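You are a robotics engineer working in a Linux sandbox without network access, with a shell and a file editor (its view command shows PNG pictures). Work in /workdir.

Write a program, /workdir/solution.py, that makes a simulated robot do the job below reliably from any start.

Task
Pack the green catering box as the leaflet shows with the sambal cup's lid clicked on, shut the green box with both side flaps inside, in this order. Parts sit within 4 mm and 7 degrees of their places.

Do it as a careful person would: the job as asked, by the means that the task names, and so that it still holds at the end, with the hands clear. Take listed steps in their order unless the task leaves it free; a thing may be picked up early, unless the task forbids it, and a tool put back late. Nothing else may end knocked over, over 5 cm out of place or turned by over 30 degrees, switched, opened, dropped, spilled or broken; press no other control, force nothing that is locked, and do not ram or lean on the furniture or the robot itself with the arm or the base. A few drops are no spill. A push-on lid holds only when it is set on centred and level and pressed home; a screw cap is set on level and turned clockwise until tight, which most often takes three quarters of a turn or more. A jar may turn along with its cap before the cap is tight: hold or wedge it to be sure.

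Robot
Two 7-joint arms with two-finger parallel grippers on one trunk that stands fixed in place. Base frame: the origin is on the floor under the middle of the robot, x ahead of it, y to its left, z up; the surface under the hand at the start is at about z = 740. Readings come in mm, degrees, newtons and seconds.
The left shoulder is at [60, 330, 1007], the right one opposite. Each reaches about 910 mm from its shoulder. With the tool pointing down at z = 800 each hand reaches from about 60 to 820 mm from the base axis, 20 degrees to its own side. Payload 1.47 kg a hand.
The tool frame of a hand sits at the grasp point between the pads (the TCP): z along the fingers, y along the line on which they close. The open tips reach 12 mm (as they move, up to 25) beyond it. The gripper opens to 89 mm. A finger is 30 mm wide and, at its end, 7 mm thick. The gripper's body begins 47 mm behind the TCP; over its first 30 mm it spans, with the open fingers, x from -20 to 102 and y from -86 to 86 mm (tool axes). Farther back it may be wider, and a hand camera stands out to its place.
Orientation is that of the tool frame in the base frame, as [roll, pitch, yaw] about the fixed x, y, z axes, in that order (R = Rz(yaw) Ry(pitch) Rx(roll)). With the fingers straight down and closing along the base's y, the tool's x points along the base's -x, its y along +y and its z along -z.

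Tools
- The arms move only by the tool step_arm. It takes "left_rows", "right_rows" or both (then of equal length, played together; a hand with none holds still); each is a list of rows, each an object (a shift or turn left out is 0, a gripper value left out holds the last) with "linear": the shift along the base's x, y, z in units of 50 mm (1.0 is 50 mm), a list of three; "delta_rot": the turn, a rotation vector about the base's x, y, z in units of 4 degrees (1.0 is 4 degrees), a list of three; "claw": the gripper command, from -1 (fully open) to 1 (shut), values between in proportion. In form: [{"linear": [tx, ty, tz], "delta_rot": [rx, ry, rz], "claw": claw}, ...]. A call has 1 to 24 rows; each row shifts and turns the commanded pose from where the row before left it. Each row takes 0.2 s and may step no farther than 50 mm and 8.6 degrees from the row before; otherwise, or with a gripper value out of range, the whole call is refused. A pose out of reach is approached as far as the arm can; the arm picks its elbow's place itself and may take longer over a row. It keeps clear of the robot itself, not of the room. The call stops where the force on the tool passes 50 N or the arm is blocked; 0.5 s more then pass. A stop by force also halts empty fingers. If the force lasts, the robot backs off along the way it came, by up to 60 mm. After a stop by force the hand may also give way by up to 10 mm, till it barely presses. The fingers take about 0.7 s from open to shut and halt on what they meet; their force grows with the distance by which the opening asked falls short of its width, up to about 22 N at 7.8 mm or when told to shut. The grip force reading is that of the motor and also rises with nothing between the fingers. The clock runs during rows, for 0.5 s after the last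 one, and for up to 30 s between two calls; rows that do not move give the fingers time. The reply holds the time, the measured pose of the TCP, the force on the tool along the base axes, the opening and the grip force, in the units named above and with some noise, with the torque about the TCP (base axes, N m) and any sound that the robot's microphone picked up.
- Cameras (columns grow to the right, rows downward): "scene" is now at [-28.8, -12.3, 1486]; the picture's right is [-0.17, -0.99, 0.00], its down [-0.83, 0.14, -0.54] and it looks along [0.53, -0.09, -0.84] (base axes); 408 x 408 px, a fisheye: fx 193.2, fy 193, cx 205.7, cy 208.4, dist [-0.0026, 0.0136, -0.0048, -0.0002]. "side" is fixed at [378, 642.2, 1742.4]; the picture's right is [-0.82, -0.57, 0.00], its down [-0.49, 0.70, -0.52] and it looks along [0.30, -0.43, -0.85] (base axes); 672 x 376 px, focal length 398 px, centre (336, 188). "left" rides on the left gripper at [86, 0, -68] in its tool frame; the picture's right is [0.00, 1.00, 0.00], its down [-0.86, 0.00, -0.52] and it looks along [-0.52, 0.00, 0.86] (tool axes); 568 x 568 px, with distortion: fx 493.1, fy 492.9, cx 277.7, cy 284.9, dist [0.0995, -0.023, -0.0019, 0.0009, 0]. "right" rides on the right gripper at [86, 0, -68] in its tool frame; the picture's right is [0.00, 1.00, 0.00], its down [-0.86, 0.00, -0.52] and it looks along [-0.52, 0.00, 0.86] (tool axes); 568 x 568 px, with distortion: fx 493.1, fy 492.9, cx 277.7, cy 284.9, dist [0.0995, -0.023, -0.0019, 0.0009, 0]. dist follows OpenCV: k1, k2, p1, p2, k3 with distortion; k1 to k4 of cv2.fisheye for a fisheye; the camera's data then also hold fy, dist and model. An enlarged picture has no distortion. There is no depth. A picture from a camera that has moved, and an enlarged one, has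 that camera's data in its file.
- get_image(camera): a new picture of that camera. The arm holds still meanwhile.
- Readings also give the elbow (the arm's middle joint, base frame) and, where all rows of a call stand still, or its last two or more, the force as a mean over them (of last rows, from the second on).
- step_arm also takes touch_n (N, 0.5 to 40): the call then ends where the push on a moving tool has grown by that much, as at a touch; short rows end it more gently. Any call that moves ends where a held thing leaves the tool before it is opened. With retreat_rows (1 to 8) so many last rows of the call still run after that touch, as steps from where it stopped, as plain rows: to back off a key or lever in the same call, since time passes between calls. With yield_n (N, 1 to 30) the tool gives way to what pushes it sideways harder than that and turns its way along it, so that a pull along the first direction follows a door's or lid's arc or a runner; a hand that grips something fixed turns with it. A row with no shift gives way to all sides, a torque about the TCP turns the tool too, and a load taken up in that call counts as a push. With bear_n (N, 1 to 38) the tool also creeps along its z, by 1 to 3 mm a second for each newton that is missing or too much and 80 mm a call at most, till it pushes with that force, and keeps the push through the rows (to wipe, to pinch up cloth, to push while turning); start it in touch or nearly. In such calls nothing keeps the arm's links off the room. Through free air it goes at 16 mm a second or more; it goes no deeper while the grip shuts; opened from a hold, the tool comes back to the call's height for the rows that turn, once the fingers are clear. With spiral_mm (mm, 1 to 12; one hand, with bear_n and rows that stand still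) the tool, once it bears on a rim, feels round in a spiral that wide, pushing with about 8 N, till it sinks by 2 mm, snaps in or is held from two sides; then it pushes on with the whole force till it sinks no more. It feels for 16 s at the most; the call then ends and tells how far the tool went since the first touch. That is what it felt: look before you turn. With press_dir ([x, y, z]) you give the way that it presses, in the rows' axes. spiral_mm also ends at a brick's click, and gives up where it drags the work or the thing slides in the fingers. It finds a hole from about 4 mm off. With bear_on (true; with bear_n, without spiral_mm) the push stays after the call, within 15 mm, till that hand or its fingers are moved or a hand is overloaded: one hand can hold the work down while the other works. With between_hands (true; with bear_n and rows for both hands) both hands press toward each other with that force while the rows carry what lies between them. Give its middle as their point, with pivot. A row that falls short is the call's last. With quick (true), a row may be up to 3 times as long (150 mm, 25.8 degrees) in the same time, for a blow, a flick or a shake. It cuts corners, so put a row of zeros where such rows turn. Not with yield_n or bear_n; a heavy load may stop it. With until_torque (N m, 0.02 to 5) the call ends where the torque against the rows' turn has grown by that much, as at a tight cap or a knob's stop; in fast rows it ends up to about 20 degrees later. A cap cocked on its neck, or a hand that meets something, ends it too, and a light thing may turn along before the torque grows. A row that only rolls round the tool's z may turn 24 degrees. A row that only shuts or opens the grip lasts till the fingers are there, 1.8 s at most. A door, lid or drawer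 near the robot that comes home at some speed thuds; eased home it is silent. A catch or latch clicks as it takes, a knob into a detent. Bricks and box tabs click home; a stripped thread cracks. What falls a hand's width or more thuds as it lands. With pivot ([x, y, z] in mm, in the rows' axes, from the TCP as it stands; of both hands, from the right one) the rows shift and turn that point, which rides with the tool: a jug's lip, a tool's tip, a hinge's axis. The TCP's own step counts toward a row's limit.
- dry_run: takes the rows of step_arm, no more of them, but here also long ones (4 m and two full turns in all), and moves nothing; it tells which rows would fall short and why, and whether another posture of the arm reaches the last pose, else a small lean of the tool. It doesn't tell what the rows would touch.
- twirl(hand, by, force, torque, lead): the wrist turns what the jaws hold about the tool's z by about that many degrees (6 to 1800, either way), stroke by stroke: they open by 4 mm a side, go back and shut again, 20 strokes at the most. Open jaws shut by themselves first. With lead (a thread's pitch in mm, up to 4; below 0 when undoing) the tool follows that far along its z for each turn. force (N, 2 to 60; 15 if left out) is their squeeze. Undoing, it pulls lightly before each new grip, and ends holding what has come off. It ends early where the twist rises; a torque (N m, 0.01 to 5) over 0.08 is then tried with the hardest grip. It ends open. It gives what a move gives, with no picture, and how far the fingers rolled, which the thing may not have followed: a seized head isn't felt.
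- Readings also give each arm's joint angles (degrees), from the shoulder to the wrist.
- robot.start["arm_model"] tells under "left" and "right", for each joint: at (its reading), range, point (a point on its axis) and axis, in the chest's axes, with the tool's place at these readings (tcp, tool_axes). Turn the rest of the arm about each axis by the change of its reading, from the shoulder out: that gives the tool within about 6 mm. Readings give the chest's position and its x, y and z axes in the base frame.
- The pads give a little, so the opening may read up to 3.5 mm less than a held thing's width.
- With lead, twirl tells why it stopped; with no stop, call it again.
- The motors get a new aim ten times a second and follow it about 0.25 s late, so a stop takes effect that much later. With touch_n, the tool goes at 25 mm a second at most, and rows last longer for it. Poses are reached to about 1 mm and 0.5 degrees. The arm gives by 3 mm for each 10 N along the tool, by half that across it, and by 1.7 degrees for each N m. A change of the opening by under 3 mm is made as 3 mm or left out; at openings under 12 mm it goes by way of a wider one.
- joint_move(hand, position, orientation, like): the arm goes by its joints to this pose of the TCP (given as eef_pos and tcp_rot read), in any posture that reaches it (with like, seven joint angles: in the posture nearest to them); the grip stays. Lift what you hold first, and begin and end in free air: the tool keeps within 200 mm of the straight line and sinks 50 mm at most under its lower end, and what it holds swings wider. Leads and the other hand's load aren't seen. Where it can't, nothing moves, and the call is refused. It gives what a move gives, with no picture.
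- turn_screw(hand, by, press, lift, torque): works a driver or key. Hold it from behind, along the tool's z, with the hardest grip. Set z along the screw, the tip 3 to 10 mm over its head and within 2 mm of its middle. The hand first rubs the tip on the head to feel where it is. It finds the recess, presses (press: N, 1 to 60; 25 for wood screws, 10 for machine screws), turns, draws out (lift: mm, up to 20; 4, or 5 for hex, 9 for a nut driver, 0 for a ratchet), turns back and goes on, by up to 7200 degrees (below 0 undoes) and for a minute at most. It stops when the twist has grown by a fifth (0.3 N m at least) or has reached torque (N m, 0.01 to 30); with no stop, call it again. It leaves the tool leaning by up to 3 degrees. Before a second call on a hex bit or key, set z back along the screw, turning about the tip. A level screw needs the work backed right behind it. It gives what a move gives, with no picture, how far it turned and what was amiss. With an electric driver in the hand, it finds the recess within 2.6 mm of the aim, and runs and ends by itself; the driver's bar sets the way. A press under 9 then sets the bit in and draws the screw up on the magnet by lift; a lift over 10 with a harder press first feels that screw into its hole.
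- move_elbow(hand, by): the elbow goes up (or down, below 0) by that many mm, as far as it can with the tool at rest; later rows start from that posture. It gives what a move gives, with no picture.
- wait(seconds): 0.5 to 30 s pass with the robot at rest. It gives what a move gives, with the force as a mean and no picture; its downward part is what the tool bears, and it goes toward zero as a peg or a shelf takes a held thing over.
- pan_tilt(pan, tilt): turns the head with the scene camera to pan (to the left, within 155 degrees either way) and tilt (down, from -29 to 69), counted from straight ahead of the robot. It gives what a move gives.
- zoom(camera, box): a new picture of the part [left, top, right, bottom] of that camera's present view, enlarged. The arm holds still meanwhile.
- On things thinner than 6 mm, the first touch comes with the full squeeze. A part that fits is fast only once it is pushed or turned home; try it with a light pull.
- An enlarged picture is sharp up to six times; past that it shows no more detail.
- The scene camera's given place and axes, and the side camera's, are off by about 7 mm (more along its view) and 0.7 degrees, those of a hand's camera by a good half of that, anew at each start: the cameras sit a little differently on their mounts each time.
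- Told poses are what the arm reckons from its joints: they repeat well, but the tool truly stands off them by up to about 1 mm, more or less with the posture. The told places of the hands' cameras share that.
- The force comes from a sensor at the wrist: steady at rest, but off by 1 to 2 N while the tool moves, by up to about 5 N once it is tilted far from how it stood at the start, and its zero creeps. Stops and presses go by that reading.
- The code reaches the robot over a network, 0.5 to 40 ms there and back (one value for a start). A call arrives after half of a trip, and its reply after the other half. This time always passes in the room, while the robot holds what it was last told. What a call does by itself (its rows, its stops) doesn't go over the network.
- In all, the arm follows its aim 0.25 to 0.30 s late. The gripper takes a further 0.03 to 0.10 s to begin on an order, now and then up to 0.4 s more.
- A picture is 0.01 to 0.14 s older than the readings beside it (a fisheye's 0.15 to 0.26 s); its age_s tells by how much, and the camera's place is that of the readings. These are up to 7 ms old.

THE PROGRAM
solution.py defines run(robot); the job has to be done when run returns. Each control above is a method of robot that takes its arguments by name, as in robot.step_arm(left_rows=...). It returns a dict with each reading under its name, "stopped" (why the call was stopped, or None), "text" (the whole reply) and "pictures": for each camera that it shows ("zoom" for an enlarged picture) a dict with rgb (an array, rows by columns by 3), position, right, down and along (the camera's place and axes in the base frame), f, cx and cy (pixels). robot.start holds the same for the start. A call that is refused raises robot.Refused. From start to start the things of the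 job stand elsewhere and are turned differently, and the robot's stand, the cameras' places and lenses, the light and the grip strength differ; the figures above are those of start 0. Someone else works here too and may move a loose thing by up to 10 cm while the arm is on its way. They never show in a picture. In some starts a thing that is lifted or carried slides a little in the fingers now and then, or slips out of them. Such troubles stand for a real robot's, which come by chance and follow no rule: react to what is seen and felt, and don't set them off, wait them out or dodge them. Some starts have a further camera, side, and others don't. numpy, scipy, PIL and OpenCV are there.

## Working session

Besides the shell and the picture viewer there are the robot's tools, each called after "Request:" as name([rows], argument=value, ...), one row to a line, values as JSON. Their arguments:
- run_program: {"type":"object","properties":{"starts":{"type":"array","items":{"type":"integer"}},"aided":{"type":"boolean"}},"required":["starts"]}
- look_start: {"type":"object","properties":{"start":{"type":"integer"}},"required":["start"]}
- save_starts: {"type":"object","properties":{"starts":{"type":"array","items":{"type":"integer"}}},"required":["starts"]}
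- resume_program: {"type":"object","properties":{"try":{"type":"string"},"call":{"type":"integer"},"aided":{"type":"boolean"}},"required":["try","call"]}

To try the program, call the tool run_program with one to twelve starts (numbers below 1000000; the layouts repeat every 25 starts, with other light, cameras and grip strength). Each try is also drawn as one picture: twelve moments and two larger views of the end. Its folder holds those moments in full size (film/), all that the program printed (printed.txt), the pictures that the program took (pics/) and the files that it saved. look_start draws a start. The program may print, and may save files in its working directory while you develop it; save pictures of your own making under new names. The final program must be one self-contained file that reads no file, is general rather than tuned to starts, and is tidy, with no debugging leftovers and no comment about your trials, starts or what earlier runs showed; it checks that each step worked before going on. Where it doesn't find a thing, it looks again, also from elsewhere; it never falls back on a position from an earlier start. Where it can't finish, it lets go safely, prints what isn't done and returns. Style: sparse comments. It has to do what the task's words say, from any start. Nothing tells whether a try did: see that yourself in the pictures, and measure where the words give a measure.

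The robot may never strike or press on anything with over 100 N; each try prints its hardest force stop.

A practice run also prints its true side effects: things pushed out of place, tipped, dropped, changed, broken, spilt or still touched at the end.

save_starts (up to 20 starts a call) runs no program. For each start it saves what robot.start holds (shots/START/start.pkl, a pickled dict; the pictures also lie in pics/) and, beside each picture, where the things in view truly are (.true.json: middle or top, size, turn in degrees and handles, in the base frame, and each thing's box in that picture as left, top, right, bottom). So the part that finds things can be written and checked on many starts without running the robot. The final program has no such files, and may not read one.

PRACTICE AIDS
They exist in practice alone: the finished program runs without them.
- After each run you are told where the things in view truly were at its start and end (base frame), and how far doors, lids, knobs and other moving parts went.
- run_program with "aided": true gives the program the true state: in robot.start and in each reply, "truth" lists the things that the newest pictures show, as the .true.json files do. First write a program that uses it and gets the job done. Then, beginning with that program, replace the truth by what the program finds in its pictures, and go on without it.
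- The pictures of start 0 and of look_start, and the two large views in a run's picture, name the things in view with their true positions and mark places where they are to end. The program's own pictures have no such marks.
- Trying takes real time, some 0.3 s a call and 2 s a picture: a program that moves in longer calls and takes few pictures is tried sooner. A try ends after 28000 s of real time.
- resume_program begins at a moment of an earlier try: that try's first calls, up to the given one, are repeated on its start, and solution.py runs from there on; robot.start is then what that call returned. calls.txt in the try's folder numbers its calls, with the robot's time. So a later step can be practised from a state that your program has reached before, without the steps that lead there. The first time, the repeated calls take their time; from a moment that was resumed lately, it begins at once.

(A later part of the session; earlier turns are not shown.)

```bash
cd /workdir; grep -h "CYCLES\|LONG\|END" runs/068_start*/log.txt | cut -c1-1500
```

```text
[62 232] CYCLES A:25.7/1.2(1.0)>23.1/2.1(1.2) B:27.2/0.1(1.0)>23.1/5.6(0.8) D:26.0/0.1(1.0)>26.0/0.1(0.8) E:26.0/0.2(0.9)>23.1/1.5(1.5)! A:26.0/0.0(0.9)>23.6/1.0(0.8) B:27.5/0.0(1.0)>24.0/0.7(1.0) D:26.0/0.0(0.9)>26.0/0.0(0.8) E:26.9/0.1(0.9)>24.5/1.0(1.4) A:26.0/0.1(0.9)>23.6/0.7(0.8) B:27.5/0.0(0.9)>24.0/0.9(0.8) D:26.0/0.1(1.0)>26.0/0.1(0.8) E:26.9/0.0(0.9)>24.5/0.9(1.4) A:26.0/0.0(1.0)>23.6/0.8(1.3) B:27.5/0.1(1.0)>24.0/1.1(1.0) D:26.0/0.1(1.0)>26.0/0.0(0.8) E:26.9/0.1(1.0)>24.5/0.7(1.3) A:26.0/0.0(1.0)>23.6/1.0(1.4) B:27.5/0.0(1.0)>21.9/2.8(0.7) D:26.0/0.0(0.9)>26.0/0.0(0.8) E:26.9/0.2(1.2)>24.0/0.4(1.3) A:26.0/0.0(1.0)>23.6/1.4(0.7) B:27.5/0.1(0.9)>24.0/0.8(1.0) D:26.0/0.0(0.9)>26.0/0.1(0.8) E:26.9/0.0(1.0)>24.5/0.9(0.8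) A:26.0/0.2(0.9)>23.6/1.0(1.4) B:27.5/0.0(1.0)>24.0/0.6(1.0) D:25.7/0.0(1.0)>25.7/0.0(0.8) E:26.9/0.0(1.2)>24.0/0.9(1.4) A:26.0/0.1(0.9)>23.6/1.1(1.4) B:27.2/0.0(0.9)>21.9/1.6(1.3) D:25.7/0.0(0.9)>25.7/0.1(0.7) E:26.9/0.2(0.9)>24.0/0.5(0.9) A:26.0/0.1(0.9)>23.6/1.1(0.8) B:27.5/0.2(0.9)>23.6/1.1(1.0) D:25.7/0.1(1.0)>25.7/0.0(0.9) E:26.9/0.0(0.9)>24.0/0.4(1.4)
[63 235] END KeyError()
[98 280] LONG 0 7 3 3.2 54.1/3.2(0.9) 53.6/5.0 tilt 0
[109 293] LONG 0 0 3 3.2 53.6/3.7(1.0) 51.7/0.1 tilt 0
[120 311] LONG 0 7 3 6 52.9/8.1(0.9) 52.9/8.3 tilt 0
[131 331] LONG 20 0 4 3.2 54.1/4.0(1.2) 54.1/3.6 tilt 0
[142 350] LONG 44 0 7 3.2 53.6/3.2(1.2) 53.6/3.5 tilt 0
[153 366] LONG 44 0 7 6 52.9/10.4(1.7) 52.9/9.9 tilt 0
[164 381] LONG 44 0 10 3.2 54.1/3.1(0.9) 54.1/2.8 tilt 0
[175 399] LONG 0 0 10 3.2 53.6/4.6(1.8) 53.6/4.3 tilt 0
[35 100] CYCLES A:26.1/0.1(1.0)>23.8/1.6(0.8) B:27.7/0.1(1.0)>24.2/3.3(1.5)! D:25.7/0.0(1.0)>25.7/0.0(0.8) E:26.9/0.0(1.0)>24.6/0.8(1.4) A:26.1/0.0(1.0)>23.8/1.2(0.8) B:27.7/0.0(1.0)>22.2/2.8(1.1) D:25.7/0.3(0.9)>24.6/0.1(1.3)! E:26.5/0.0(0.9)>22.2/2.2(1.3) A:26.1/0.0(1.0)>23.8/0.9(1.5) B:27.3/0.1(1.0)>22.6/0.0(1.4)!
[36 103] END KeyError()
[61 234] CYCLES D:25.6/0.1(1.0)>23.6/0.0(1.4)! E:26.4/0.0(1.0)>23.6/0.3(1.3) A:25.6/0.1(0.9)>23.2/0.5(1.4) B:28.1/0.0(0.9)>24.0/0.0(1.0) D:26.0/0.0(0.9)>26.0/0.1(0.8) E:26.0/0.1(0.9)>23.2/0.2(1.4) A:26.0/0.1(0.9)>23.6/0.6(1.3) B:27.6/0.0(0.9)>24.0/0.1(1.1) D:25.6/0.0(1.0)>25.6/0.0(0.8) E:26.8/0.1(1.1)>23.6/0.4(1.3) A:25.6/0.0(0.9)>23.2/0.8(0.7) B:28.1/0.1(0.9)>24.0/0.0(0.8) D:26.0/0.1(0.9)>23.6/0.6(1.4) E:26.4/0.0(0.9)>23.6/1.2(1.3) A:25.6/0.1(1.1)>22.8/0.9(0.7) B:28.1/0.0(0.9)>24.0/0.0(1.0) D:26.0/0.1(1.1)>26.0/0.1(0.8) E:26.8/0.1(0.9)>24.0/0.0(0.8) A:26.0/0.1(1.0)>23.2/0.6(1.3) B:27.2/0.0(0.9)>23.6/0.1(1.0) D:25.6/0.0(0.9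)>25.6/0.0(0.8) E:26.4/0.1(0.9)>23.6/0.2(1.4) A:25.6/0.1(0.9)>23.2/0.7(1.4) B:28.1/0.1(0.9)>24.0/0.0(1.0) D:26.0/0.0(0.9)>26.0/0.1(0.8) E:26.0/0.1(0.9)>23.2/0.2(0.8) A:25.2/0.1(0.9)>22.8/0.7(1.3) B:27.6/0.1(0.9)>23.6/0.5(1.1) D:25.6/0.1(0.9)>25.6/0.0(0.8) E:26.8/0.0(0.9)>23.6/0.1(1.4) A:25.6/0.0(0.9)>23.2/0.2(1.3) B:28.1/0.0(0.9)>24.0/0.0(0.8) D:26.0/0.1(0.9)>26.0/0.0(0.8) E:26.0/0.0(0.9)>23.2/0.9(0.8) A:25.2/0.1(1.1)>22.8/0.6(1.4) B:27.6/0.0(1.0)>24.0/0.7(1.4)
[62 237] END KeyError()
[62 234] CYCLES A:26.0/0.4(1.1)>23.7/1.4(0.8) B:27.6/0.1(1.0)>20.0/15.2(1.1) D:25.6/0.0(1.0)>25.6/0.0(0.8) E:26.7/0.1(1.0)>23.7/0.1(0.8) A:25.6/0.1(1.0)>23.2/1.0(1.3) B:27.2/0.1(1.0)>23.7/0.7(1.1) D:25.6/0.0(1.0)>25.6/0.1(0.8) E:26.5/0.1(0.9)>23.7/1.2(1.3) A:25.6/0.1(1.0)>23.2/1.0(1.4) B:28.0/0.1(1.1)>23.9/0.0(1.0) D:26.0/0.0(0.9)>26.0/0.1(0.7) E:26.0/0.1(1.1)>23.2/0.5(0.8) A:25.2/0.1(1.0)>22.8/1.3(0.8) B:27.6/0.1(1.0)>23.9/0.4(0.8) D:26.0/0.0(1.0)>26.0/0.1(0.8) E:26.7/0.0(1.0)>23.9/0.1(0.8) A:26.0/0.1(1.0)>23.2/1.1(1.3) B:27.2/0.1(1.0)>23.7/0.6(1.0) D:25.6/0.1(1.0)>25.6/0.1(0.9) E:26.5/0.1(0.9)>23.9/1.1(0.8) A:26.0/0.0(1.0)>23.2/1.3(1.4) B:27.2/0.2(0.9)>23.7/0.6(0.8) D:25.6/0.0(1.0)>25.6/0.1(0.8) E:26.5/0.0(1.0)>23.7/1.0(1.4) A:25.6/0.2(1.0)>23.2/1.4(1.4) B:28.0/0.0(0.9)>23.9/0.1(0.8) D:26.0/0.1(1.0)>26.0/0.1(0.8) E:26.0/0.4(1.0)>23.7/0.7(0.9) A:25.6/0.2(1.0)>22.8/1.3(1.4) B:27.6/0.0(1.1)>23.7/0.1(1.1) D:25.6/0.2(0.9)>23.2/0.8(1.3) E:26.0/0.1(0.9)>23.7/1.0(0.8) A:25.6/0.0(1.0)>22.8/0.5(0.8) B:28.0/0.1(1.0)>23.9/0.0(0.8) D:26.0/0.1(1.0)>26.0/0.1(0.8) E:26.7/0.0(1.3)>23.9/0.0(1.3)
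[63 236] END KeyError()
[96 280] LONG 0 7 3 3.2 53.6/4.5(1.7) 53.6/4.6 tilt 0
[107 295] LONG 0 0 3 3.2 53.6/3.7(1.0) 53.6/3.7 tilt 0
[118 311] LONG 0 7 3 6 52.8/10.0(1.7) 52.8/9.6 tilt 0
[129 329] LONG 20 0 4 3.2 53.6/3.9(1.0) 53.6/3.9 tilt 0
[140 344] LONG 44 0 7 3.2 53.6/3.8(1.0) 53.6/4.2 tilt 0
[151 360] LONG 44 0 7 6 52.8/10.3(1.7) 52.8/10.3 tilt 0
[162 382] LONG 44 0 10 3.2 53.6/3.9(1.6) 53.6/4.6 tilt 0
[173 400] LONG 0 0 10 3.2 53.6/3.1(1.0) 53.6/3.4 tilt 0
[64 241] CYCLES A:25.9/0.1(1.1)>23.8/1.1(1.4) B:27.7/0.0(1.0)>23.8/1.7(1.7)! D:25.6/0.0(1.0)>25.6/0.1(0.8) E:26.6/0.1(1.0)>19.1/14.1(1.4) A:25.9/0.1(1.2)>23.8/1.3(0.8) B:27.7/0.1(1.0)>23.8/0.1(1.1) D:25.6/0.1(1.0)>25.6/0.1(0.8) E:26.6/0.0(1.0)>23.8/0.1(0.8) A:25.6/0.0(1.0)>23.0/0.9(0.8) B:28.1/0.1(1.0)>24.1/0.0(1.0) D:25.9/0.0(1.0)>23.8/0.7(0.8) E:26.3/0.1(1.0)>23.8/0.6(1.4) A:25.6/0.1(1.0)>23.0/0.9(0.8) B:28.1/0.1(1.0)>24.1/0.0(1.0) D:25.9/0.1(1.0)>25.9/0.0(0.8) E:25.9/0.0(1.0)>23.0/0.7(0.8) A:25.2/0.1(1.0)>22.7/0.9(1.4) B:27.7/0.0(1.0)>23.8/0.5(0.9) D:25.6/0.1(1.0)>25.6/0.0(0.8) E:26.6/0.0(1.4)>24.1/0.5(0.8) A:25.9/0.0(1.0)>23.8/0.7(0.8) B:27.4/0.1(1.0)>23.8/0.6(1.0) D:25.6/0.0(1.0)>25.6/0.2(0.8) E:26.3/0.1(1.0)>23.8/0.1(1.4) A:25.6/0.1(1.0)>23.0/1.4(1.4) B:28.1/0.1(1.0)>24.1/0.1(1.1) D:25.9/0.0(0.9)>23.8/1.0(0.8) E:26.3/0.0(1.4)>23.8/0.5(1.4) A:25.6/0.1(1.0)>23.0/1.2(0.9) B:28.1/0.0(1.0)>24.1/0.1(1.3) D:25.9/0.1(1.0)>23.8/0.5(0.9) E:26.3/0.1(1.0)>23.8/0.3(0.9) A:25.6/0.0(1.0)>23.0/0.6(1.4) B:28.1/0.0(1.0)>24.1/0.3(1.0) D:25.9/0.1(1.0)>23.8/1.1(1.4) E:26.3/0.1(1.0)>23.8/0.6(0.8)
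[65 244] END KeyError()
[37 102] CYCLES A:25.9/1.4(0.9)>23.8/1.9(0.8) B:27.7/0.0(0.9)>24.1/1.2(0.8) D:25.9/0.1(0.9)>25.9/0.1(0.8) E:26.6/0.2(0.9)>23.8/1.3(1.3) A:25.9/0.4(0.9)>24.5/1.7(1.0)! B:27.4/0.0(1.1)>23.8/1.0(1.3) D:25.6/0.0(0.9)>24.5/2.4(1.0)! E:26.3/0.0(0.9)>23.8/1.1(1.4) A:25.6/0.0(0.9)>23.0/1.8(1.3) B:27.4/0.1(1.0)>24.1/0.8(0.9) D:25.9/0.3(0.9)>24.8/0.9(1.1)!
[38 105] END KeyError()
[64 233] CYCLES B:27.5/0.0(1.0)>22.7/0.1(1.7)! D:25.9/0.0(1.3)>25.9/0.1(0.8) E:26.7/0.1(1.0)>24.0/0.0(1.3) A:25.9/0.2(1.0)>23.5/0.7(1.4) B:27.3/0.0(1.0)>23.5/1.2(0.9) D:25.7/0.0(0.9)>25.7/0.1(0.7) E:26.5/0.0(0.9)>23.5/0.1(1.3) A:25.7/0.1(1.0)>23.2/0.9(0.8) B:28.1/0.1(0.9)>24.0/0.0(1.0) D:25.9/0.1(0.9)>25.9/0.0(0.8) E:25.9/0.0(1.0)>23.2/1.0(1.3) A:25.1/0.1(0.9)>22.7/0.9(1.3) B:27.5/0.1(1.0)>23.5/0.1(0.8) D:25.7/0.0(0.9)>25.7/0.0(0.8) E:26.7/0.1(1.4)>23.5/0.1(0.8) A:25.7/0.2(0.9)>23.2/0.6(0.8) B:28.1/0.0(0.9)>24.0/0.0(0.8) D:25.9/0.1(0.9)>25.9/0.1(0.8) E:25.9/0.1(0.9)>23.2/0.5(1.3) A:25.1/0.2(1.0)>22.7/1.2(1.3) B:27.5/0.0(1.0)>23.5/0.0(0.8) D:25.7/0.1(0.9)>25.7/0.1(0.9) E:26.7/0.0(1.0)>23.5/0.1(1.3) A:25.7/0.0(1.0)>23.2/1.3(0.8) B:27.3/0.0(1.0)>23.2/0.4(1.3) D:25.1/0.2(1.0)>22.7/1.2(1.3) E:26.7/0.0(1.0)>23.5/0.4(1.3) A:25.7/0.1(1.0)>23.2/0.7(1.3) B:27.3/0.0(1.0)>23.2/1.0(1.3) D:25.1/0.0(1.0)>22.7/0.8(1.3) E:26.7/0.0(0.9)>23.5/0.1(1.3) A:25.7/0.0(1.0)>23.2/0.5(0.8) B:27.3/0.1(0.9)>23.2/0.7(0.8) D:25.1/0.1(1.0)>22.7/1.1(1.3) E:26.7/0.0(0.9)>23.5/0.1(0.8) A:25.7/0.0(0.9)>23.2/0.4(1.4)
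[65 236] END KeyError()
[103 284] LONG 0 7 3 3.2 53.7/4.1(1.4) 53.7/4.5 tilt 0
[114 299] LONG 0 0 3 3.2 54.0/4.1(0.9) 54.0/3.4 tilt 0
[125 314] LONG 0 7 3 6 52.9/9.1(1.7) 52.9/9.9 tilt 0
[136 327] LONG 20 0 4 3.2 53.7/5.0(1.0) 51.6/0.1 tilt 0
[147 339] LONG 44 0 7 3.2 53.7/4.6(0.9) 51.6/0.0 tilt 0
[158 353] LONG 44 0 7 6 52.9/9.8(1.4) 51.6/6.8 tilt 0
[169 368] LONG 44 0 10 3.2 54.0/3.5(0.9) 54.0/4.1 tilt 0
[180 383] LONG 0 0 10 3.2 53.7/4.3(1.5) 53.7/4.0 tilt 0
[63 237] CYCLES D:26.0/0.0(1.1)>26.0/0.1(0.8) E:26.7/0.0(1.0)>24.4/2.1(1.6)! A:25.6/0.8(0.9)>22.4/3.0(1.0) B:27.2/0.0(1.0)>23.7/0.8(0.8) D:25.6/0.1(1.0)>25.6/0.0(0.8) E:26.7/0.1(0.9)>23.9/1.0(1.4) A:26.0/0.1(0.9)>24.4/0.1(1.3)! B:27.2/0.1(1.0)>22.0/1.9(1.3) D:25.6/0.1(0.9)>25.6/0.0(0.9) E:26.7/0.0(1.0)>23.9/0.2(0.8) A:26.0/0.0(1.0)>23.2/0.9(0.7) B:27.2/0.1(0.9)>21.6/2.6(1.1) D:25.6/0.0(1.0)>25.6/0.0(0.8) E:26.7/0.0(1.0)>23.9/0.4(1.4) A:26.0/0.1(1.0)>23.2/0.8(0.7) B:27.2/0.1(0.9)>23.7/0.2(1.1) D:25.2/0.0(1.0)>22.8/0.7(0.8) E:26.7/0.1(0.9)>23.9/0.5(1.3) A:26.0/0.0(0.9)>23.2/0.8(0.8) B:27.2/0.0(0.9)>23.7/0.6(0.8) D:25.6/0.0(0.9)>25.6/0.1(0.9) E:26.5/0.0(1.0)>23.7/0.5(0.8) A:25.6/0.1(0.9)>23.2/0.7(1.4) B:28.0/0.0(0.9)>23.9/0.5(0.8) D:26.0/0.0(0.9)>23.7/0.3(0.8) E:26.5/0.0(0.9)>23.7/0.2(0.9) A:25.6/0.0(0.9)>22.8/0.3(0.7) B:28.0/0.1(0.9)>23.9/0.3(1.1) D:26.0/0.1(1.0)>26.0/0.2(0.8) E:26.0/0.1(0.9)>23.2/0.6(1.4) A:25.2/0.0(1.0)>22.8/1.2(1.4) B:27.6/0.1(1.0)>23.9/0.6(1.0) D:26.0/0.0(1.0)>26.0/0.0(0.8) E:26.7/0.1(1.2)>23.9/0.5(0.8) A:26.0/0.1(1.0)>23.7/0.7(1.3) B:27.2/0.1(0.9)>22.0/2.7(0.9)
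[64 240] END KeyError()
```

```bash
cd /workdir; wc -l src/*.py; cat dev/x11.py; cat src/g_job.py
```

```text
   181 src/a_geom.py
   165 src/b_arm.py
   202 src/c_things.py
   252 src/d_sight.py
   242 src/e_eyes.py
   370 src/f_plan.py
   787 src/g_job.py
  2199 total
# ---- dev only: grip cycles on the tofu, lengthwise grips on the cucumber
WALL[0]=700
def claw(w): return float(np.clip(1-2*w/OPEN,-1,1))
def go(job,arm,w):
    t=job.rig.state['time']; r=_call(job.rig,'step_arm',**{f'{arm.name}_rows':[{'claw':claw(w)}]})
    return f"{arm.width:.1f}/{arm.read('finger_force'):.1f}({r['time']-t:.1f})"+('!' if r['stopped'] else '')
def close_on(job,arm,name,grip):
    out=[]; dice=np.random.default_rng(int(abs(START['left_eef_pos'][0]*10))); home=arm.pose; k0=dice.integers(4); events=0
    for i in range(36):
        p='ABDE'[(i+k0)%4]
        if i:
            go(job,arm,44); job.step(arm,home@shift(0,dice.uniform(-1.5,1.5),0)@rz(dice.uniform(-2,2)))
        a=go(job,arm,{'A':25.8,'D':25.8,'B':27.6,'E':26.5}[p]); _call(job.rig,'wait',seconds=0.5); _time.sleep(dice.uniform(0,0.1))
        b=go(job,arm,arm.width-{'A':2,'D':1.6,'B':4.2,'E':3.1}[p])
        out.append(p+':'+a+'>'+b); events+='!' in b
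        if events>=3: break
    log('CYCLES',*out); go(job,arm,44); job.step(arm,raised(home,90))
    raise KeyError
def lengthwise(job):
    name='cucumber'; sc=job.scene
    if not job.set_aside(name): return
    for lean,aside,depth,short in ((0,7,3,3.2),(0,0,3,3.2),(0,7,3,6),(20,0,4,3.2),(44,0,7,3.2),(44,0,7,6),(44,0,10,3.2),(0,0,10,3.2)):
        arm=job.free_arm(job.middle(name)); job.rig.call('get_image',camera='scene'); v=job.look(arm,job.middle(name),250); P=tpose(name); sc.at[name]=P
        c=np.array(TR[name]['centre'],float); ok=[]
        for h in (90,-90):
            tool=pinch(c,yaw_of(P)+h,lean,54,depth)@shift(aside)
            s=strain(arm,tool[None],sc.obstacles(name))[0]
            if np.isfinite(s) and room_for_hand(tool,73,sc.obstacles(name))>0: ok.append((s,h,tool))
        if not ok: log('LONG',lean,aside,depth,short,'no way'); continue
        tool=min(ok,key=lambda o:o[0])[2]; arm.grip(73); job.travel(arm,raised(tool,70)); job.step(arm,tool,step=15)
        a=go(job,arm,54.7-short); job.rig.play({arm:arm.path([arm.pose,raised(tool,25),raised(tool,25)@shift(0,30,0),raised(tool,25)],20)}); b=f"{arm.width}/{arm.read('finger_force')}"
        job.rig.play({arm:arm.path([arm.pose,raised(tool,1)],15)},touch_n=4); arm.grip(73); job.step(arm,raised(tool,80))
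        log('LONG',lean,aside,depth,short,a,b,'tilt',TR[name]['tilt'])
def _run(robot):
    job=Job(robot); job.insist(job.survey); real=Job.close_on
    Job.close_on=close_on
    try: job.set_aside('tofu')
    except (KeyError,Trouble) as e: log('END',repr(e))
    Job.close_on=real; job.lost=[]
    if START['left_eef_pos'][1]*10%2<1: lengthwise(job)
    TR.clear()


# ---------------------------------------------------------------- the job

SEEN = 0.5
HOLLOW_SEEN = 0.14
TRIES = 8
PATIENCE = 4500
SLIPPED = 'left the tool'
NEAR_VIEWS = slice(2, 6)


class Job:
    def __init__(self, robot):
        self.rig, self.scene = Rig(robot), Scene()
        self.arms, self.eyes = self.rig.arms, Eyes(self.rig, self.scene)
        self.overview, self.lost = [], []

    # ------------------------------------------------------------ getting about

    def obstacles(self, arm):
        return self.scene.obstacles() + carried(arm.other.pose, hand_blocks(OPEN) + arm.other.burden)

    def follow(self, paths, **options):
        """Plays the arms' paths. Where a load is said to have slipped but is still there, it goes on."""
        while True:
            stopped = self.rig.play({arm: np.array([arm.pose, *poses]) for arm, poses in paths.items()}, **options)
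            if not stopped or SLIPPED not in stopped:
                return stopped
            for arm in paths:
                self.check_load(arm)
            row = np.argmin(sum(np.array([apart(pose, arm.pose) + 4 * norm(turn_between(pose, arm.pose)) for pose in poses])
                                for arm, poses in paths.items()))
            paths = {arm: poses[row:] for arm, poses in paths.items()}

    def step(self, arm, *stops, step=40.0, **options):
        self.unhindered(self.follow({arm: arm.path([arm.pose, *stops], step)[1:]}, **options))

    def unhindered(self, stopped):
        if stopped:
            raise Trouble(stopped)

    def settle(self, arm, goal):
        for _ in range(3):
            if apart(arm.pose, goal) > 0.45:
                self.step(arm, goal)

    def swing(self, arm, goal):
        self.unhindered(arm.swing(goal, arm.solve(goal)[0][0]))

    def straighten(self, arm):
        """Turns the elbow back upright, in steps so small that the tool stays where it is."""
        pose, joints = arm.pose, arm.read('joint angles')[None]
        for swivel in np.linspace(joints[0, 2], 0, int(abs(joints[0, 2]) + 17) // 13)[1:]:
            joints[0, 2] = swivel
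            joints = arm.converge(joints, pose[None], 10)[0]
            if arm.swing(pose, joints[0]):
                self.check_load(arm)

    def lead(self, arm, *stops):
        """Goes through the stops in straight lines, with the elbow kept up."""
        poses = arm.path([arm.pose, *stops], 28 if arm.load else 40)[1:]
        while len(poses):
            self.straighten(arm)
            rows = arm.steady_rows(poses)
            self.unhindered(self.follow({arm: poses[:rows]}))
            poses = poses[rows:]
        self.straighten(arm)

    def travel(self, arm, *goals, alone=True):
        """Goes to the first of the goals that can be reached: with a load low and level, without one by the joints."""
        if alone:
            self.park(arm.other)
        obstacles, body = self.obstacles(arm), hand_blocks(arm.width) + arm.burden
        for (margin, spare), goal in itertools.product(((10, 0), (4, -4)), np.array(goals)[arm.solve(goals)[1]][:4]):
            if not arm.load and can_swing(arm, goal, obstacles):
                return self.swing(arm, goal)
            stops = route(arm, arm.pose, goal, body, obstacles, self.scene.at.get('box', shift(450)) if arm.load else None, margin, spare)
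            if stops and arm.load:
                return self.lead(arm, *stops)
            while stops:
                k = next((k for k in reversed(range(len(stops))) if can_swing(arm, stops[k], obstacles)), None)
                self.lead(arm, stops[0]) if k is None else self.swing(arm, stops[k])
                stops = stops[(k or 0) + 1:]
            if stops is not None:
                return None
        if arm.load or not alone or apart(arm.pose, arm.rest) < 20:
            if arm.pose[2, 3] > TABLE + 330 or not arm.solve(raised(arm.pose, 40), -25)[1][0]:
                raise Trouble(f'the {arm.name} hand has no free way')
            self.step(arm, raised(arm.pose, 40), step=20, touch_n=5)
            return self.travel(arm, *goals, alone=alone)
        self.park(arm)
        return self.travel(arm, *goals)

    def park(self, arm):
        if apart(arm.pose, arm.rest) > 20:
            self.travel(arm, arm.rest, alone=False)

    def back_off(self, arm):
        height = TABLE + HOVER + 45 - arm.pose[2, 3]
        if height > 5:
            self.step(arm, raised(arm.pose, height), step=20)

    def creep(self, arm, depth, idle, done, steps=25):
        """Goes down by depth a step, or up, without dragging sideways, until done(force) holds."""
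        start = arm.pose
        for _ in range(steps):
            force = arm.force - idle
            if done(force[2]):
                return True
            self.step(arm, shift(*0.1 * force[:2], arm.pose[2, 3] - start[2, 3] - depth) @ start)
        return False

    # ------------------------------------------------------------ looking

    def middle(self, name):
        return middle(name, self.scene.at[name])

    def look(self, arm, point, distance=300, slant=0, turn=0, screens=()):
        """A picture of a point from about that side, past the screens if that can be done."""
        tries = itertools.product((0, 50, 110), (0, 8, -8, 16, -16, 26, -26, -45), (0, 25, -25, 50, -50, 80, -80))
        poses = np.array([viewpoint(point, distance + d, arm.azimuth(point) + turn + t, slant + s)
                          for d, s, t in sorted(tries, key=lambda k: k[0] / 4 + 2 * abs(k[1]) + abs(k[2]) / 3)])
        obstacles = self.scene.obstacles()
        poses = [pose for pose in poses[arm.solve(poses, SPARE, obstacles)[1]] if clearance(carried(pose, hand_blocks(OPEN)), obstacles, 40) > 30]
        if not poses:
            raise OutOfSight(f'the {arm.name} camera cannot get there')
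        self.travel(arm, *sorted(poses, key=lambda pose: hidden(screens, np.array([point]), (pose @ MOUNT)[:3, 3])[0]))
        if arm.width < OPEN - 5:
            arm.grip(OPEN)
        return self.eyes.snap(arm)

    def survey(self):
        """Looks over the table, the far side first: that draws the elbows in, away from the wall."""
        left, right = self.arms
        views = self.overview = []
        stations = [(arm, viewpoint([x, arm.side * y, TABLE], 500, 0, slant))
                    for x, y, slant in ((690, 280, 3), (590, 280, 12), (420, 250, 0)) for arm in self.arms]
        for arm, pose in stations + [(left, viewpoint([450, 0, TABLE], 500, -30)), (right, viewpoint([720, 0, TABLE], 480, 25, 5))]:
            if len(views) >= len(stations):
                self.swing(arm.other, arm.other.rest)
            self.swing(arm, pose)
            views.append(self.eyes.snap(arm))
        self.eyes.balance(views)
        self.eyes.calibrate(views[NEAR_VIEWS], {})
        for _ in range(2):
            for name in THINGS:
                if name not in self.scene.at:
                    self.accept(name, self.eyes.search(name, views)[0], 0.6)
            self.eyes.calibrate(views[NEAR_VIEWS], {name: views for name in self.scene.at if name != 'rice'})
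        for name in THINGS:
            if name not in self.scene.at:
                self.hunt(name, np.array([560, 0, TABLE]))
        self.scene.dishes = [block((-72, 72), (-72, 72), (-4, 8), self.scene.at[name]) for name in FOODS]
        self.rig.wall = min(NEAREST_WALL, *(pose[1, 3] - 110 for pose in self.scene.at.values()))

    def free_arm(self, point):
        """The empty hand that is best placed to look at a point."""
        return min(self.arms, key=lambda arm: 1e4 * bool(arm.load) - arm.side * point[1] + 0.15 * norm(arm.pose[:3, 3] - point))

    def hunt(self, name, around):
        """Looks for a thing from ever more places, beginning at around."""
        spots = [np.array([x, y, TABLE]) for x in (400, 570, 740) for y in range(-450, 451, 180)]
        spots.sort(key=lambda spot: norm(spot - around))
        views, allowed, best = [], np.ones(GRID.shape[:2], bool), NO_FIT
        screens = carried(self.scene.at['box'], self.scene.shape('box')) if name != 'box' and 'box' in self.scene.at else []
        for spot, slant in [(around, 25), (around, 0)] + list(zip(spots, itertools.cycle((0, 25)))):
            with contextlib.suppress(Trouble):
                views.append(self.look(self.free_arm(spot), [*spot[:2], TABLE + 15], 420, slant, 0, screens))
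            if len(views) < 2:
                continue
            near = norm(GRID - around[:2]) < 90 * len(views)
            fit = self.eyes.search(name, views, [np.eye(4)] + LYING.get(name, []) * (name == 'cup'), allowed=allowed & near)[0]
            if fit.agreement > 0.2 or len(views) == 2:
                point = middle(name, fit.pose) if fit.agreement > 0.2 else around
                allowed &= norm(GRID - point[:2]) > 25
                best = max(best, self.examine(name, point, screens), key=lambda fit: fit.agreement)
            if self.accept(name, best, 0.65 - 0.01 * len(views), hinges=name == 'box'):
                return
        raise Trouble(f'the {name} was not found')

    def examine(self, name, point, screens):
        """Looks closely, from several sides, at what may be the thing."""
        arm, views = self.free_arm(point), []
        for slant, turn in ((35, -80), (38, 0), (35, 80), (0, 0)):
            with contextlib.suppress(Trouble):
                views.append(self.look(arm, point, 460 if name == 'box' else 240 + SIZE[name][0] / 2, slant, turn, screens))
        fit = self.eyes.locate_box(views, point) if name == 'box' else self.eyes.locate(name, views, point)
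        if fit.agreement < 0.4:
            return fit
        if name == 'cap' and max(self.eyes.hollow_up(views, fit.pose), default=0) > HOLLOW_SEEN:
            return fit._replace(pose=fit.pose @ shift(z=10) @ ry(180))
        return fit._replace(pose=self.eyes.top_side(name, views, fit.pose))

    def accept(self, name, fit, enough=SEEN, hinges=False):
        if fit.agreement > enough:
            self.scene.move(name, fit.pose)
            self.scene.hinges = fit.hinges if hinges else self.scene.hinges
            self.lost = [other for other in self.lost if other != name]
        return fit.agreement > enough

    def update(self, name, views, *bounds, enough=SEEN):
        """Corrects the belief about a thing; False if the views do not show it there."""
        return self.accept(name, self.eyes.fit(name, views, self.scene.at[name], *bounds), enough)

    def miss(self, name, complaint='is not where it was'):
        self.lost.append(name)
        return Trouble(f'the {name} {complaint}')

    def register(self, view):
        """Brings the box and all that is in it into line with a near view."""
        return self.accept('box', self.eyes.fit('box', [view], self.scene.at['box'], NEARBY, riders=self.scene.contents()), 0.35)

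    def look_into_box(self):
        point = self.middle('box') - (20, 0, 0)
        arm = min(self.arms, key=lambda arm: 1e4 * bool(arm.load) + norm(arm.pose[:3, 3] - point))
        return [self.look(arm, point, 280, slant, turn * arm.side) for slant, turn in ((20, -25), (0, 30))]

    def inspect(self):
        """Takes stock of the box and of what is in it."""
        views, at = self.look_into_box(), self.scene.at
        if not self.update('box', views):
            raise self.miss('box')
        for view in views:
            view.tool = at['box'] @ inv(self.eyes.fit('box', [view], at['box'], NEARBY).pose) @ view.tool
        contents = self.scene.contents()
        for name in contents:
            if name == 'liner' and len(contents) > 1:
                self.update(name, views, NEARBY, (8 if len(contents) == 2 else 5, 5, 3, 3), enough=0.3)
            elif not (name == 'cup' and self.scene.capped or self.update(name, views)):
                self.lost.append(name)

    def look_round_box(self):
        """Finds how the box stands and how far its lid and flaps are turned."""
        first = self.free_arm(self.middle('box'))
        views = [self.look(arm, self.middle('box'), 380, 0, turn) for arm in (first, first.other) for turn in (-70, 0, 70)]
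        if not self.accept('box', self.eyes.fit_box(views, self.scene.at['box']), hinges=True):
            raise self.miss('box')
< truncated lines 288-522 >
... = close and (self.drag_box(lambda scene: scene.stands(name) and can_pick(self.arms, scene, name))
                           or self.drag_box(lambda scene: righting(self.arms, scene, name)))
        if drawn:
            self.hunt(name, self.middle(name))
        return drawn

    def drag_box(self, wanted):
        plan = drag_plan(self.arms, self.scene, wanted)
        if plan:
            (way, spot), arm = plan, plan[0].arm
            self.take('box', way)
            hold, self.scene.at['box'], arm.load = arm.load.pose, arm.load.origin, None
            try:
                self.step(arm, spot @ inv(hold), step=6)
            finally:
                self.scene.move('box', shift(*(arm.pose @ hold)[:2, 3], TABLE) @ rz(yaw_of(arm.pose @ hold)))
                arm.grip(way.grip.approach)
                self.back_off(arm)
            self.look_round_box()
        return bool(plan)

    def turn_over(self, name, first, passed, second, spot):
        """One hand holds the thing out, and the other takes it from the far side and sets it down."""
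        giver, taker = first.arm, second.arm
        self.take(name, first)
        self.lift(giver)
        for pose in passed:
            self.travel(giver, hover(pose, first.grasp))
        self.check_load(giver)
        goal = giver.pose @ giver.load.pose @ second.grasp
        taker.grip(second.grip.approach)
        self.travel(taker, goal @ shift(z=-70), alone=False)
        try:
            self.step(taker, goal, step=10, touch_n=5)
            if not self.close_on(taker, name, second.grip):
                raise Trouble(f'the {name} did not go from hand to hand')
            giver.load, taker.load = None, giver.load._replace(pose=inv(second.grasp), origin=spot, way=second)
        finally:
            empty = taker if giver.load else giver
            empty.grip(second.grip.approach)
            self.step(empty, empty.pose @ shift(z=-70), step=20)
        self.bring(taker, spot)
        self.put(taker, spot)

    def nudge(self, name):
        """Takes a thing that is nearly in its place, and shifts it there."""
        ways = transfers(self.arms, self.scene, name, self.scene.target(name), 1)
        if ways:
            self.take(name, ways[0])
            self.settle(ways[0].arm, raised(self.aim(ways[0].arm, None), 1.5))
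            self.put(ways[0].arm)
        return bool(ways)

    def rest_fingers(self, name):
        """Brings the shut fingers down to just above a thing in the box. Returns the arm, if one can."""
        way = finger_rest(self.arms, self.scene, name)
        if not way:
            return None
        arm, pose = way
        arm.grip(0)
        self.travel(arm, raised(pose, TABLE + HOVER + 10 - pose[2, 3] + tip(0)))
        if not self.follow({arm: arm.path([arm.pose, raised(pose, 5)], 10)[1:]}, touch_n=2):
            self.settle(arm, raised(pose, 5))
        return arm

    def lift_fingers(self, arm):
        self.step(arm, raised(arm.pose, 6), raised(arm.pose, 60), step=20)

    def slide(self, name):
        """Rests the shut fingers lightly on a thing in the box, and draws it to its place."""
        arm = self.rest_fingers(name)
        if arm:
            if self.creep(arm, 0.9, arm.force, lambda force: force > (1.2 if name == 'tofu' else 2), 14):
                (offset, turn), centre = self.scene.remedy(name), shift(*self.middle(name))
                self.unhindered(self.follow({arm: [shift(*k * offset) @ centre @ rz(k * turn) @ inv(centre) @ arm.pose
                                                   for k in np.linspace(0, 1, 6)[1:]]}))
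            self.lift_fingers(arm)
        return bool(arm)

    def press_cap(self):
        """Presses on the middle of a cap that lies on the cup but has not clicked."""
        arm = self.rest_fingers('cap')
        if arm:
            self.press_home(arm, arm.force, 30)
            self.lift_fingers(arm)

    def insist(self, action):
        """Repeats an action until it works, taking stock anew after each mishap."""
        for attempt in range(TRIES):
            try:
                if attempt:
                    self.recover()
                return action()
            except Trouble as trouble:
                if attempt == TRIES - 1 or self.rig.state['time'] > PATIENCE:
                    raise
                print(f'Trying again: {trouble}')

    def unload(self, arm):
        """Puts a load back where it came from, or else sets it down on whatever lies below."""
        with contextlib.suppress(Trouble):
            if arm.load and arm.load.way.out is UP:
                self.bring(arm, arm.load.origin)
                self.put(arm, arm.load.origin)
        if arm.load:
            name, pose, grip = arm.load.name, arm.pose @ arm.load.pose, arm.load.way.grip
            self.follow({arm: arm.path([arm.pose, raised(arm.pose, TABLE - pose[2, 3])], 15)[1:]}, touch_n=3)
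            self.scene.move(name, arm.pose @ arm.load.pose)
            self.lost.append(name)
            arm.grip(grip.approach)
            arm.load = None
            self.back_off(arm)

    def recover(self):
        for arm in self.arms:
            self.back_off(arm)
        for arm in self.arms:
            self.unload(arm)
        for name in sorted(set(self.lost), key=lambda name: (name != 'box', self.lost.index(name))):
            self.hunt(name, self.middle(name))
        if self.scene.contents() and self.scene.hinges[0] > 85 and max(self.scene.hinges[1:]) < 20:
            self.inspect()
        if self.lost:
            raise Trouble(f'the {self.lost[0]} is not where it was')

    # ------------------------------------------------------------ the steps

    def set_box(self):
        """Stands the box where both hands can shut it."""
        choices = []
        for spot, in_way in itertools.islice(box_spots(self.arms, self.scene), 5):
            if spot is self.scene.at['box'] or transfers(self.arms, self.scene, 'box', spot, enough=1) or in_way:
                hard = 0 if in_way else hard_things(self.arms, self.scene, spot)
                choices.append((hard + 1.5 * len(in_way), len(choices), spot, in_way))
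                if not hard:
                    break
        if not choices:
            raise Trouble('there is no room for the box')
        spot, in_way = min(choices)[2:]
        stays = spot is self.scene.at['box']
        for name in in_way:
            if not self.set_aside(name, reserved=box_room(spot, self.scene.hinges[0])):
                self.rescue(name)
                raise Trouble(f'the {name} is in the way of the box')
        if not stays:
            self.carry('box', spot)

    def measure_box(self):
        """Looks at the box from all round with both hands, which also tells better how their cameras sit."""
        lid, views = self.scene.hinges[0], self.look_round_box()
        if self.scene.hinges[0] > lid + 6:
            self.set_box()
            views = self.look_round_box()
        still = [name for name in ('liner', 'cap', 'cup', 'tofu', 'drumstick')
                 if self.eyes.fit(name, self.overview, self.scene.at[name], NEARBY).agreement > SEEN]
        self.eyes.calibrate(views + self.overview[NEAR_VIEWS], {'box': views, **{name: self.overview for name in still}})

    def correct(self, name):
        """Sets right a thing that sits off its place in the box; False if there is nothing to be done."""
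        shifted, turned = self.scene.error(name)
        if name == 'liner':
            return self.scene.contents() == [name] and (shifted > 1.6 or turned > 1.2) and self.nudge(name)
        if name in FOODS and turned > 4.5 and self.nudge(name):
            return True
        offset, turn = self.scene.remedy(name)
        return name != 'cup' and (norm(offset) > 1.7 or abs(turn) > 3.5) and self.slide(name)

    def pack(self, name):
        """Puts a thing in its place, and sees that all in the box sits well."""
        due = ORDER[:ORDER.index(name) + 1]
        for thing in due:
            if not self.scene.packed(thing):
                self.carry(thing)
                self.inspect()
                if thing == 'cap' and self.scene.capped and not self.scene.clicked:
                    self.press_cap()
                    self.inspect()
        for attempt in range(4):
            for thing in due:
                if thing in self.lost or not self.scene.packed(thing):
                    raise Trouble(f'the {thing} is not in its place')
            if attempt == 3 or not [thing for thing in due if self.correct(thing)]:
                break
            self.inspect()

    def fold_flap(self, arm):
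        """Straddles a flap with the fingers and turns it in."""
        scene, hinge = self.scene, 1 + (arm.side < 0)
        box, lid, fold = scene.at['box'], scene.hinges[0], scene.hinges[hinge]
        arm.grip(34)
        self.travel(arm, *(box @ fork(-arm.side, lid, fold, 34, back, out=out) for back, out in ((70, 0), (35, 45))), alone=False)
        fit = self.eyes.fit('box', [self.eyes.snap(arm)], box, NEARBY)
        if fit.shown > 0.15 and fit.agreement < 0.3:
            raise self.miss('box')
        self.step(arm, box @ fork(-arm.side, lid, fold, 34), step=20, touch_n=4)
        arm.grip(7)
        self.unhindered(self.follow({arm: [box @ fork(-arm.side, lid, f) for f in np.linspace(fold, FOLDED, 15)]}))
        scene.hinges[hinge] = FOLDED

    def tuck_in(self):
        """Folds both flaps and lowers the lid until they are inside the box."""
        (left, right), box, lid = self.arms, self.scene.at['box'], self.scene.hinges[0]
        for arm in self.arms:
            self.park(arm)
        try:
            self.fold_flap(left)
            left.grip(12)
            self.step(left, box @ fork(-1, lid, FOLDED, 12, aside=4.25))
            self.fold_flap(right)
            idle = right.force
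            right.grip(0)
            if right.read('finger_force') < 10:
                right.grip(12)
                right.grip(0)
            if right.width < 0.15 or not self.creep(right, 1, idle, lambda force: force > 5, 8):
                raise Trouble('the flap is not between the fingers')
            angle, lower = lid, 0.0
            for angles in np.linspace(lid, HALF_SHUT, 21)[1:].reshape(5, 4):  # the pinching hand keeps the box down on the table
                sunk = (box @ fork(1, angle, FOLDED))[2, 3] - right.pose[2, 3] + lower
                self.unhindered(self.follow({left: [box @ fork(-1, a, FOLDED, 12, aside=4.25) for a in angles],
                                             right: [raised(box, -sunk) @ fork(1, a, FOLDED) for a in angles]}))
                self.scene.hinges[0] = angle = angles[-1]
                lower = np.clip((6 + idle[2] - right.force[2]) / 3, -1.5, 1.5)
        finally:
            self.unfork()

    def unfork(self):
        """Draws both hands off the flaps."""
        box, lid = self.scene.at['box'], self.scene.hinges[0]
        for arm in self.arms:
            if apart(arm.pose, arm.rest) > 20 and arm.width < 14:
                arm.grip(14)
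        self.scene.hinges[1:] = np.minimum(self.scene.hinges[1:], 92 if lid < ALMOST_IN else SPRUNG)
        for arm in self.arms:
            if apart(arm.pose, arm.rest) > 20:
                clear = arm.pose @ shift(z=-80)
                self.step(arm, clear, *[box @ lid_frame(a) @ inv(box @ lid_frame(lid)) @ clear
                                        for a in np.linspace(lid, max(lid, 85), 3)[1:]], step=20)
                self.park(arm)

    def meet_lid(self, start, end):
        """Brings the shut fingers up to the lid; returns the arm and its way along the lid's arc."""
        box, fingers = self.scene.at['box'], pinch((0, 15.5 * np.sign(start - end), 0), 90, 0, 0)
        way = [box @ shift(*apply(lid_frame(a), (0, -125, 0))) @ fingers for a in np.linspace(start, end, 18)]
        arm = max(self.arms[::-1], key=lambda arm: arm.solve(way, SPARE)[1].sum())
        arm.grip(0)
        self.travel(arm, way[0])
        return arm, way[1:]

    def bend_lid(self, angle):
        """Pushes the lid about upright; from behind a little too far, since it springs back."""
        lid = self.scene.hinges[0]
        arm, way = self.meet_lid(*((lid + 22, angle - 10) if lid > angle else (lid - 22, angle)))
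        self.unhindered(self.follow({arm: way + way[:10:-1]}))
        self.scene.hinges[0] = angle
        self.step(arm, raised(arm.pose, 70))

    def press_lid(self):
        arm, way = self.meet_lid(70, 2)
        idle = arm.force
        self.unhindered(self.follow({arm: way}))
        self.creep(arm, 1.5, idle, lambda force: force > 3, 8)
        self.scene.hinges[:] = 0, 97, 97
        self.back_off(arm)

    def tucked(self):
        """Whether the lid is well down, and a look past each end of the box shows no flap outside."""
        box, lid = self.scene.at['box'], self.scene.hinges[0]
        for arm in self.arms if lid < ALMOST_IN else ():
            spots = apply(box @ flap_frame(-arm.side, lid, SPRUNG), corners((-20 * arm.side, -32 * arm.side), (-25, -45, -65), (0,)))
            view = self.look(arm, spots.mean(0))
            eye = view.camera[:3, 3]
            clear = ~hidden(carried(box, box_blocks(lid, FOLDED, FOLDED)), 2 * spots - eye, eye)
            if (likeness('box', view.colour(view.project(spots)))[clear] > 0.5).sum() > 2:
                return False
        return lid < ALMOST_IN

    def shut(self):
        scene = self.scene
        self.look_round_box()
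        if not can_fork(self.arms, scene.at['box'], LID_AT_REST) and scene.hinges[0] >= 85:
            self.drag_box(lambda then: True)
        lid = scene.hinges[0]
        if 55 < lid < 85 and not self.tucked() or lid > LID_AT_REST and not can_fork(self.arms, scene.at['box'], lid):
            self.bend_lid(100)
            self.look_round_box()
        if scene.hinges[0] >= 85:
            self.tuck_in()
            self.look_round_box()
        if not self.tucked():
            raise Trouble('the flaps are not both inside')
        self.press_lid()
        self.look_round_box()
        if scene.hinges[0] > 4:
            raise Trouble('the lid stands open')

    def withdraw(self):
        """Lets go of whatever is held, and takes both hands clear."""
        for action, arm in itertools.product((self.back_off, self.unload, self.park), self.arms):
            with contextlib.suppress(Trouble):
                action(arm)


def run(robot):
    job = Job(robot)
    steps = {'find the things': job.survey, 'stand the box ready': job.set_box, 'measure the box': job.measure_box,
             **{f'pack the {name}': functools.partial(job.pack, name) for name in ORDER}, 'shut the box': job.shut}
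    try:
        for title in list(steps):
            job.insist(steps[title])
            del steps[title]
        print('The box is packed and shut.')
    except Trouble as trouble:
        print(f'Giving up: {trouble}. Not done: {", ".join(steps)}.')
    job.withdraw()
```

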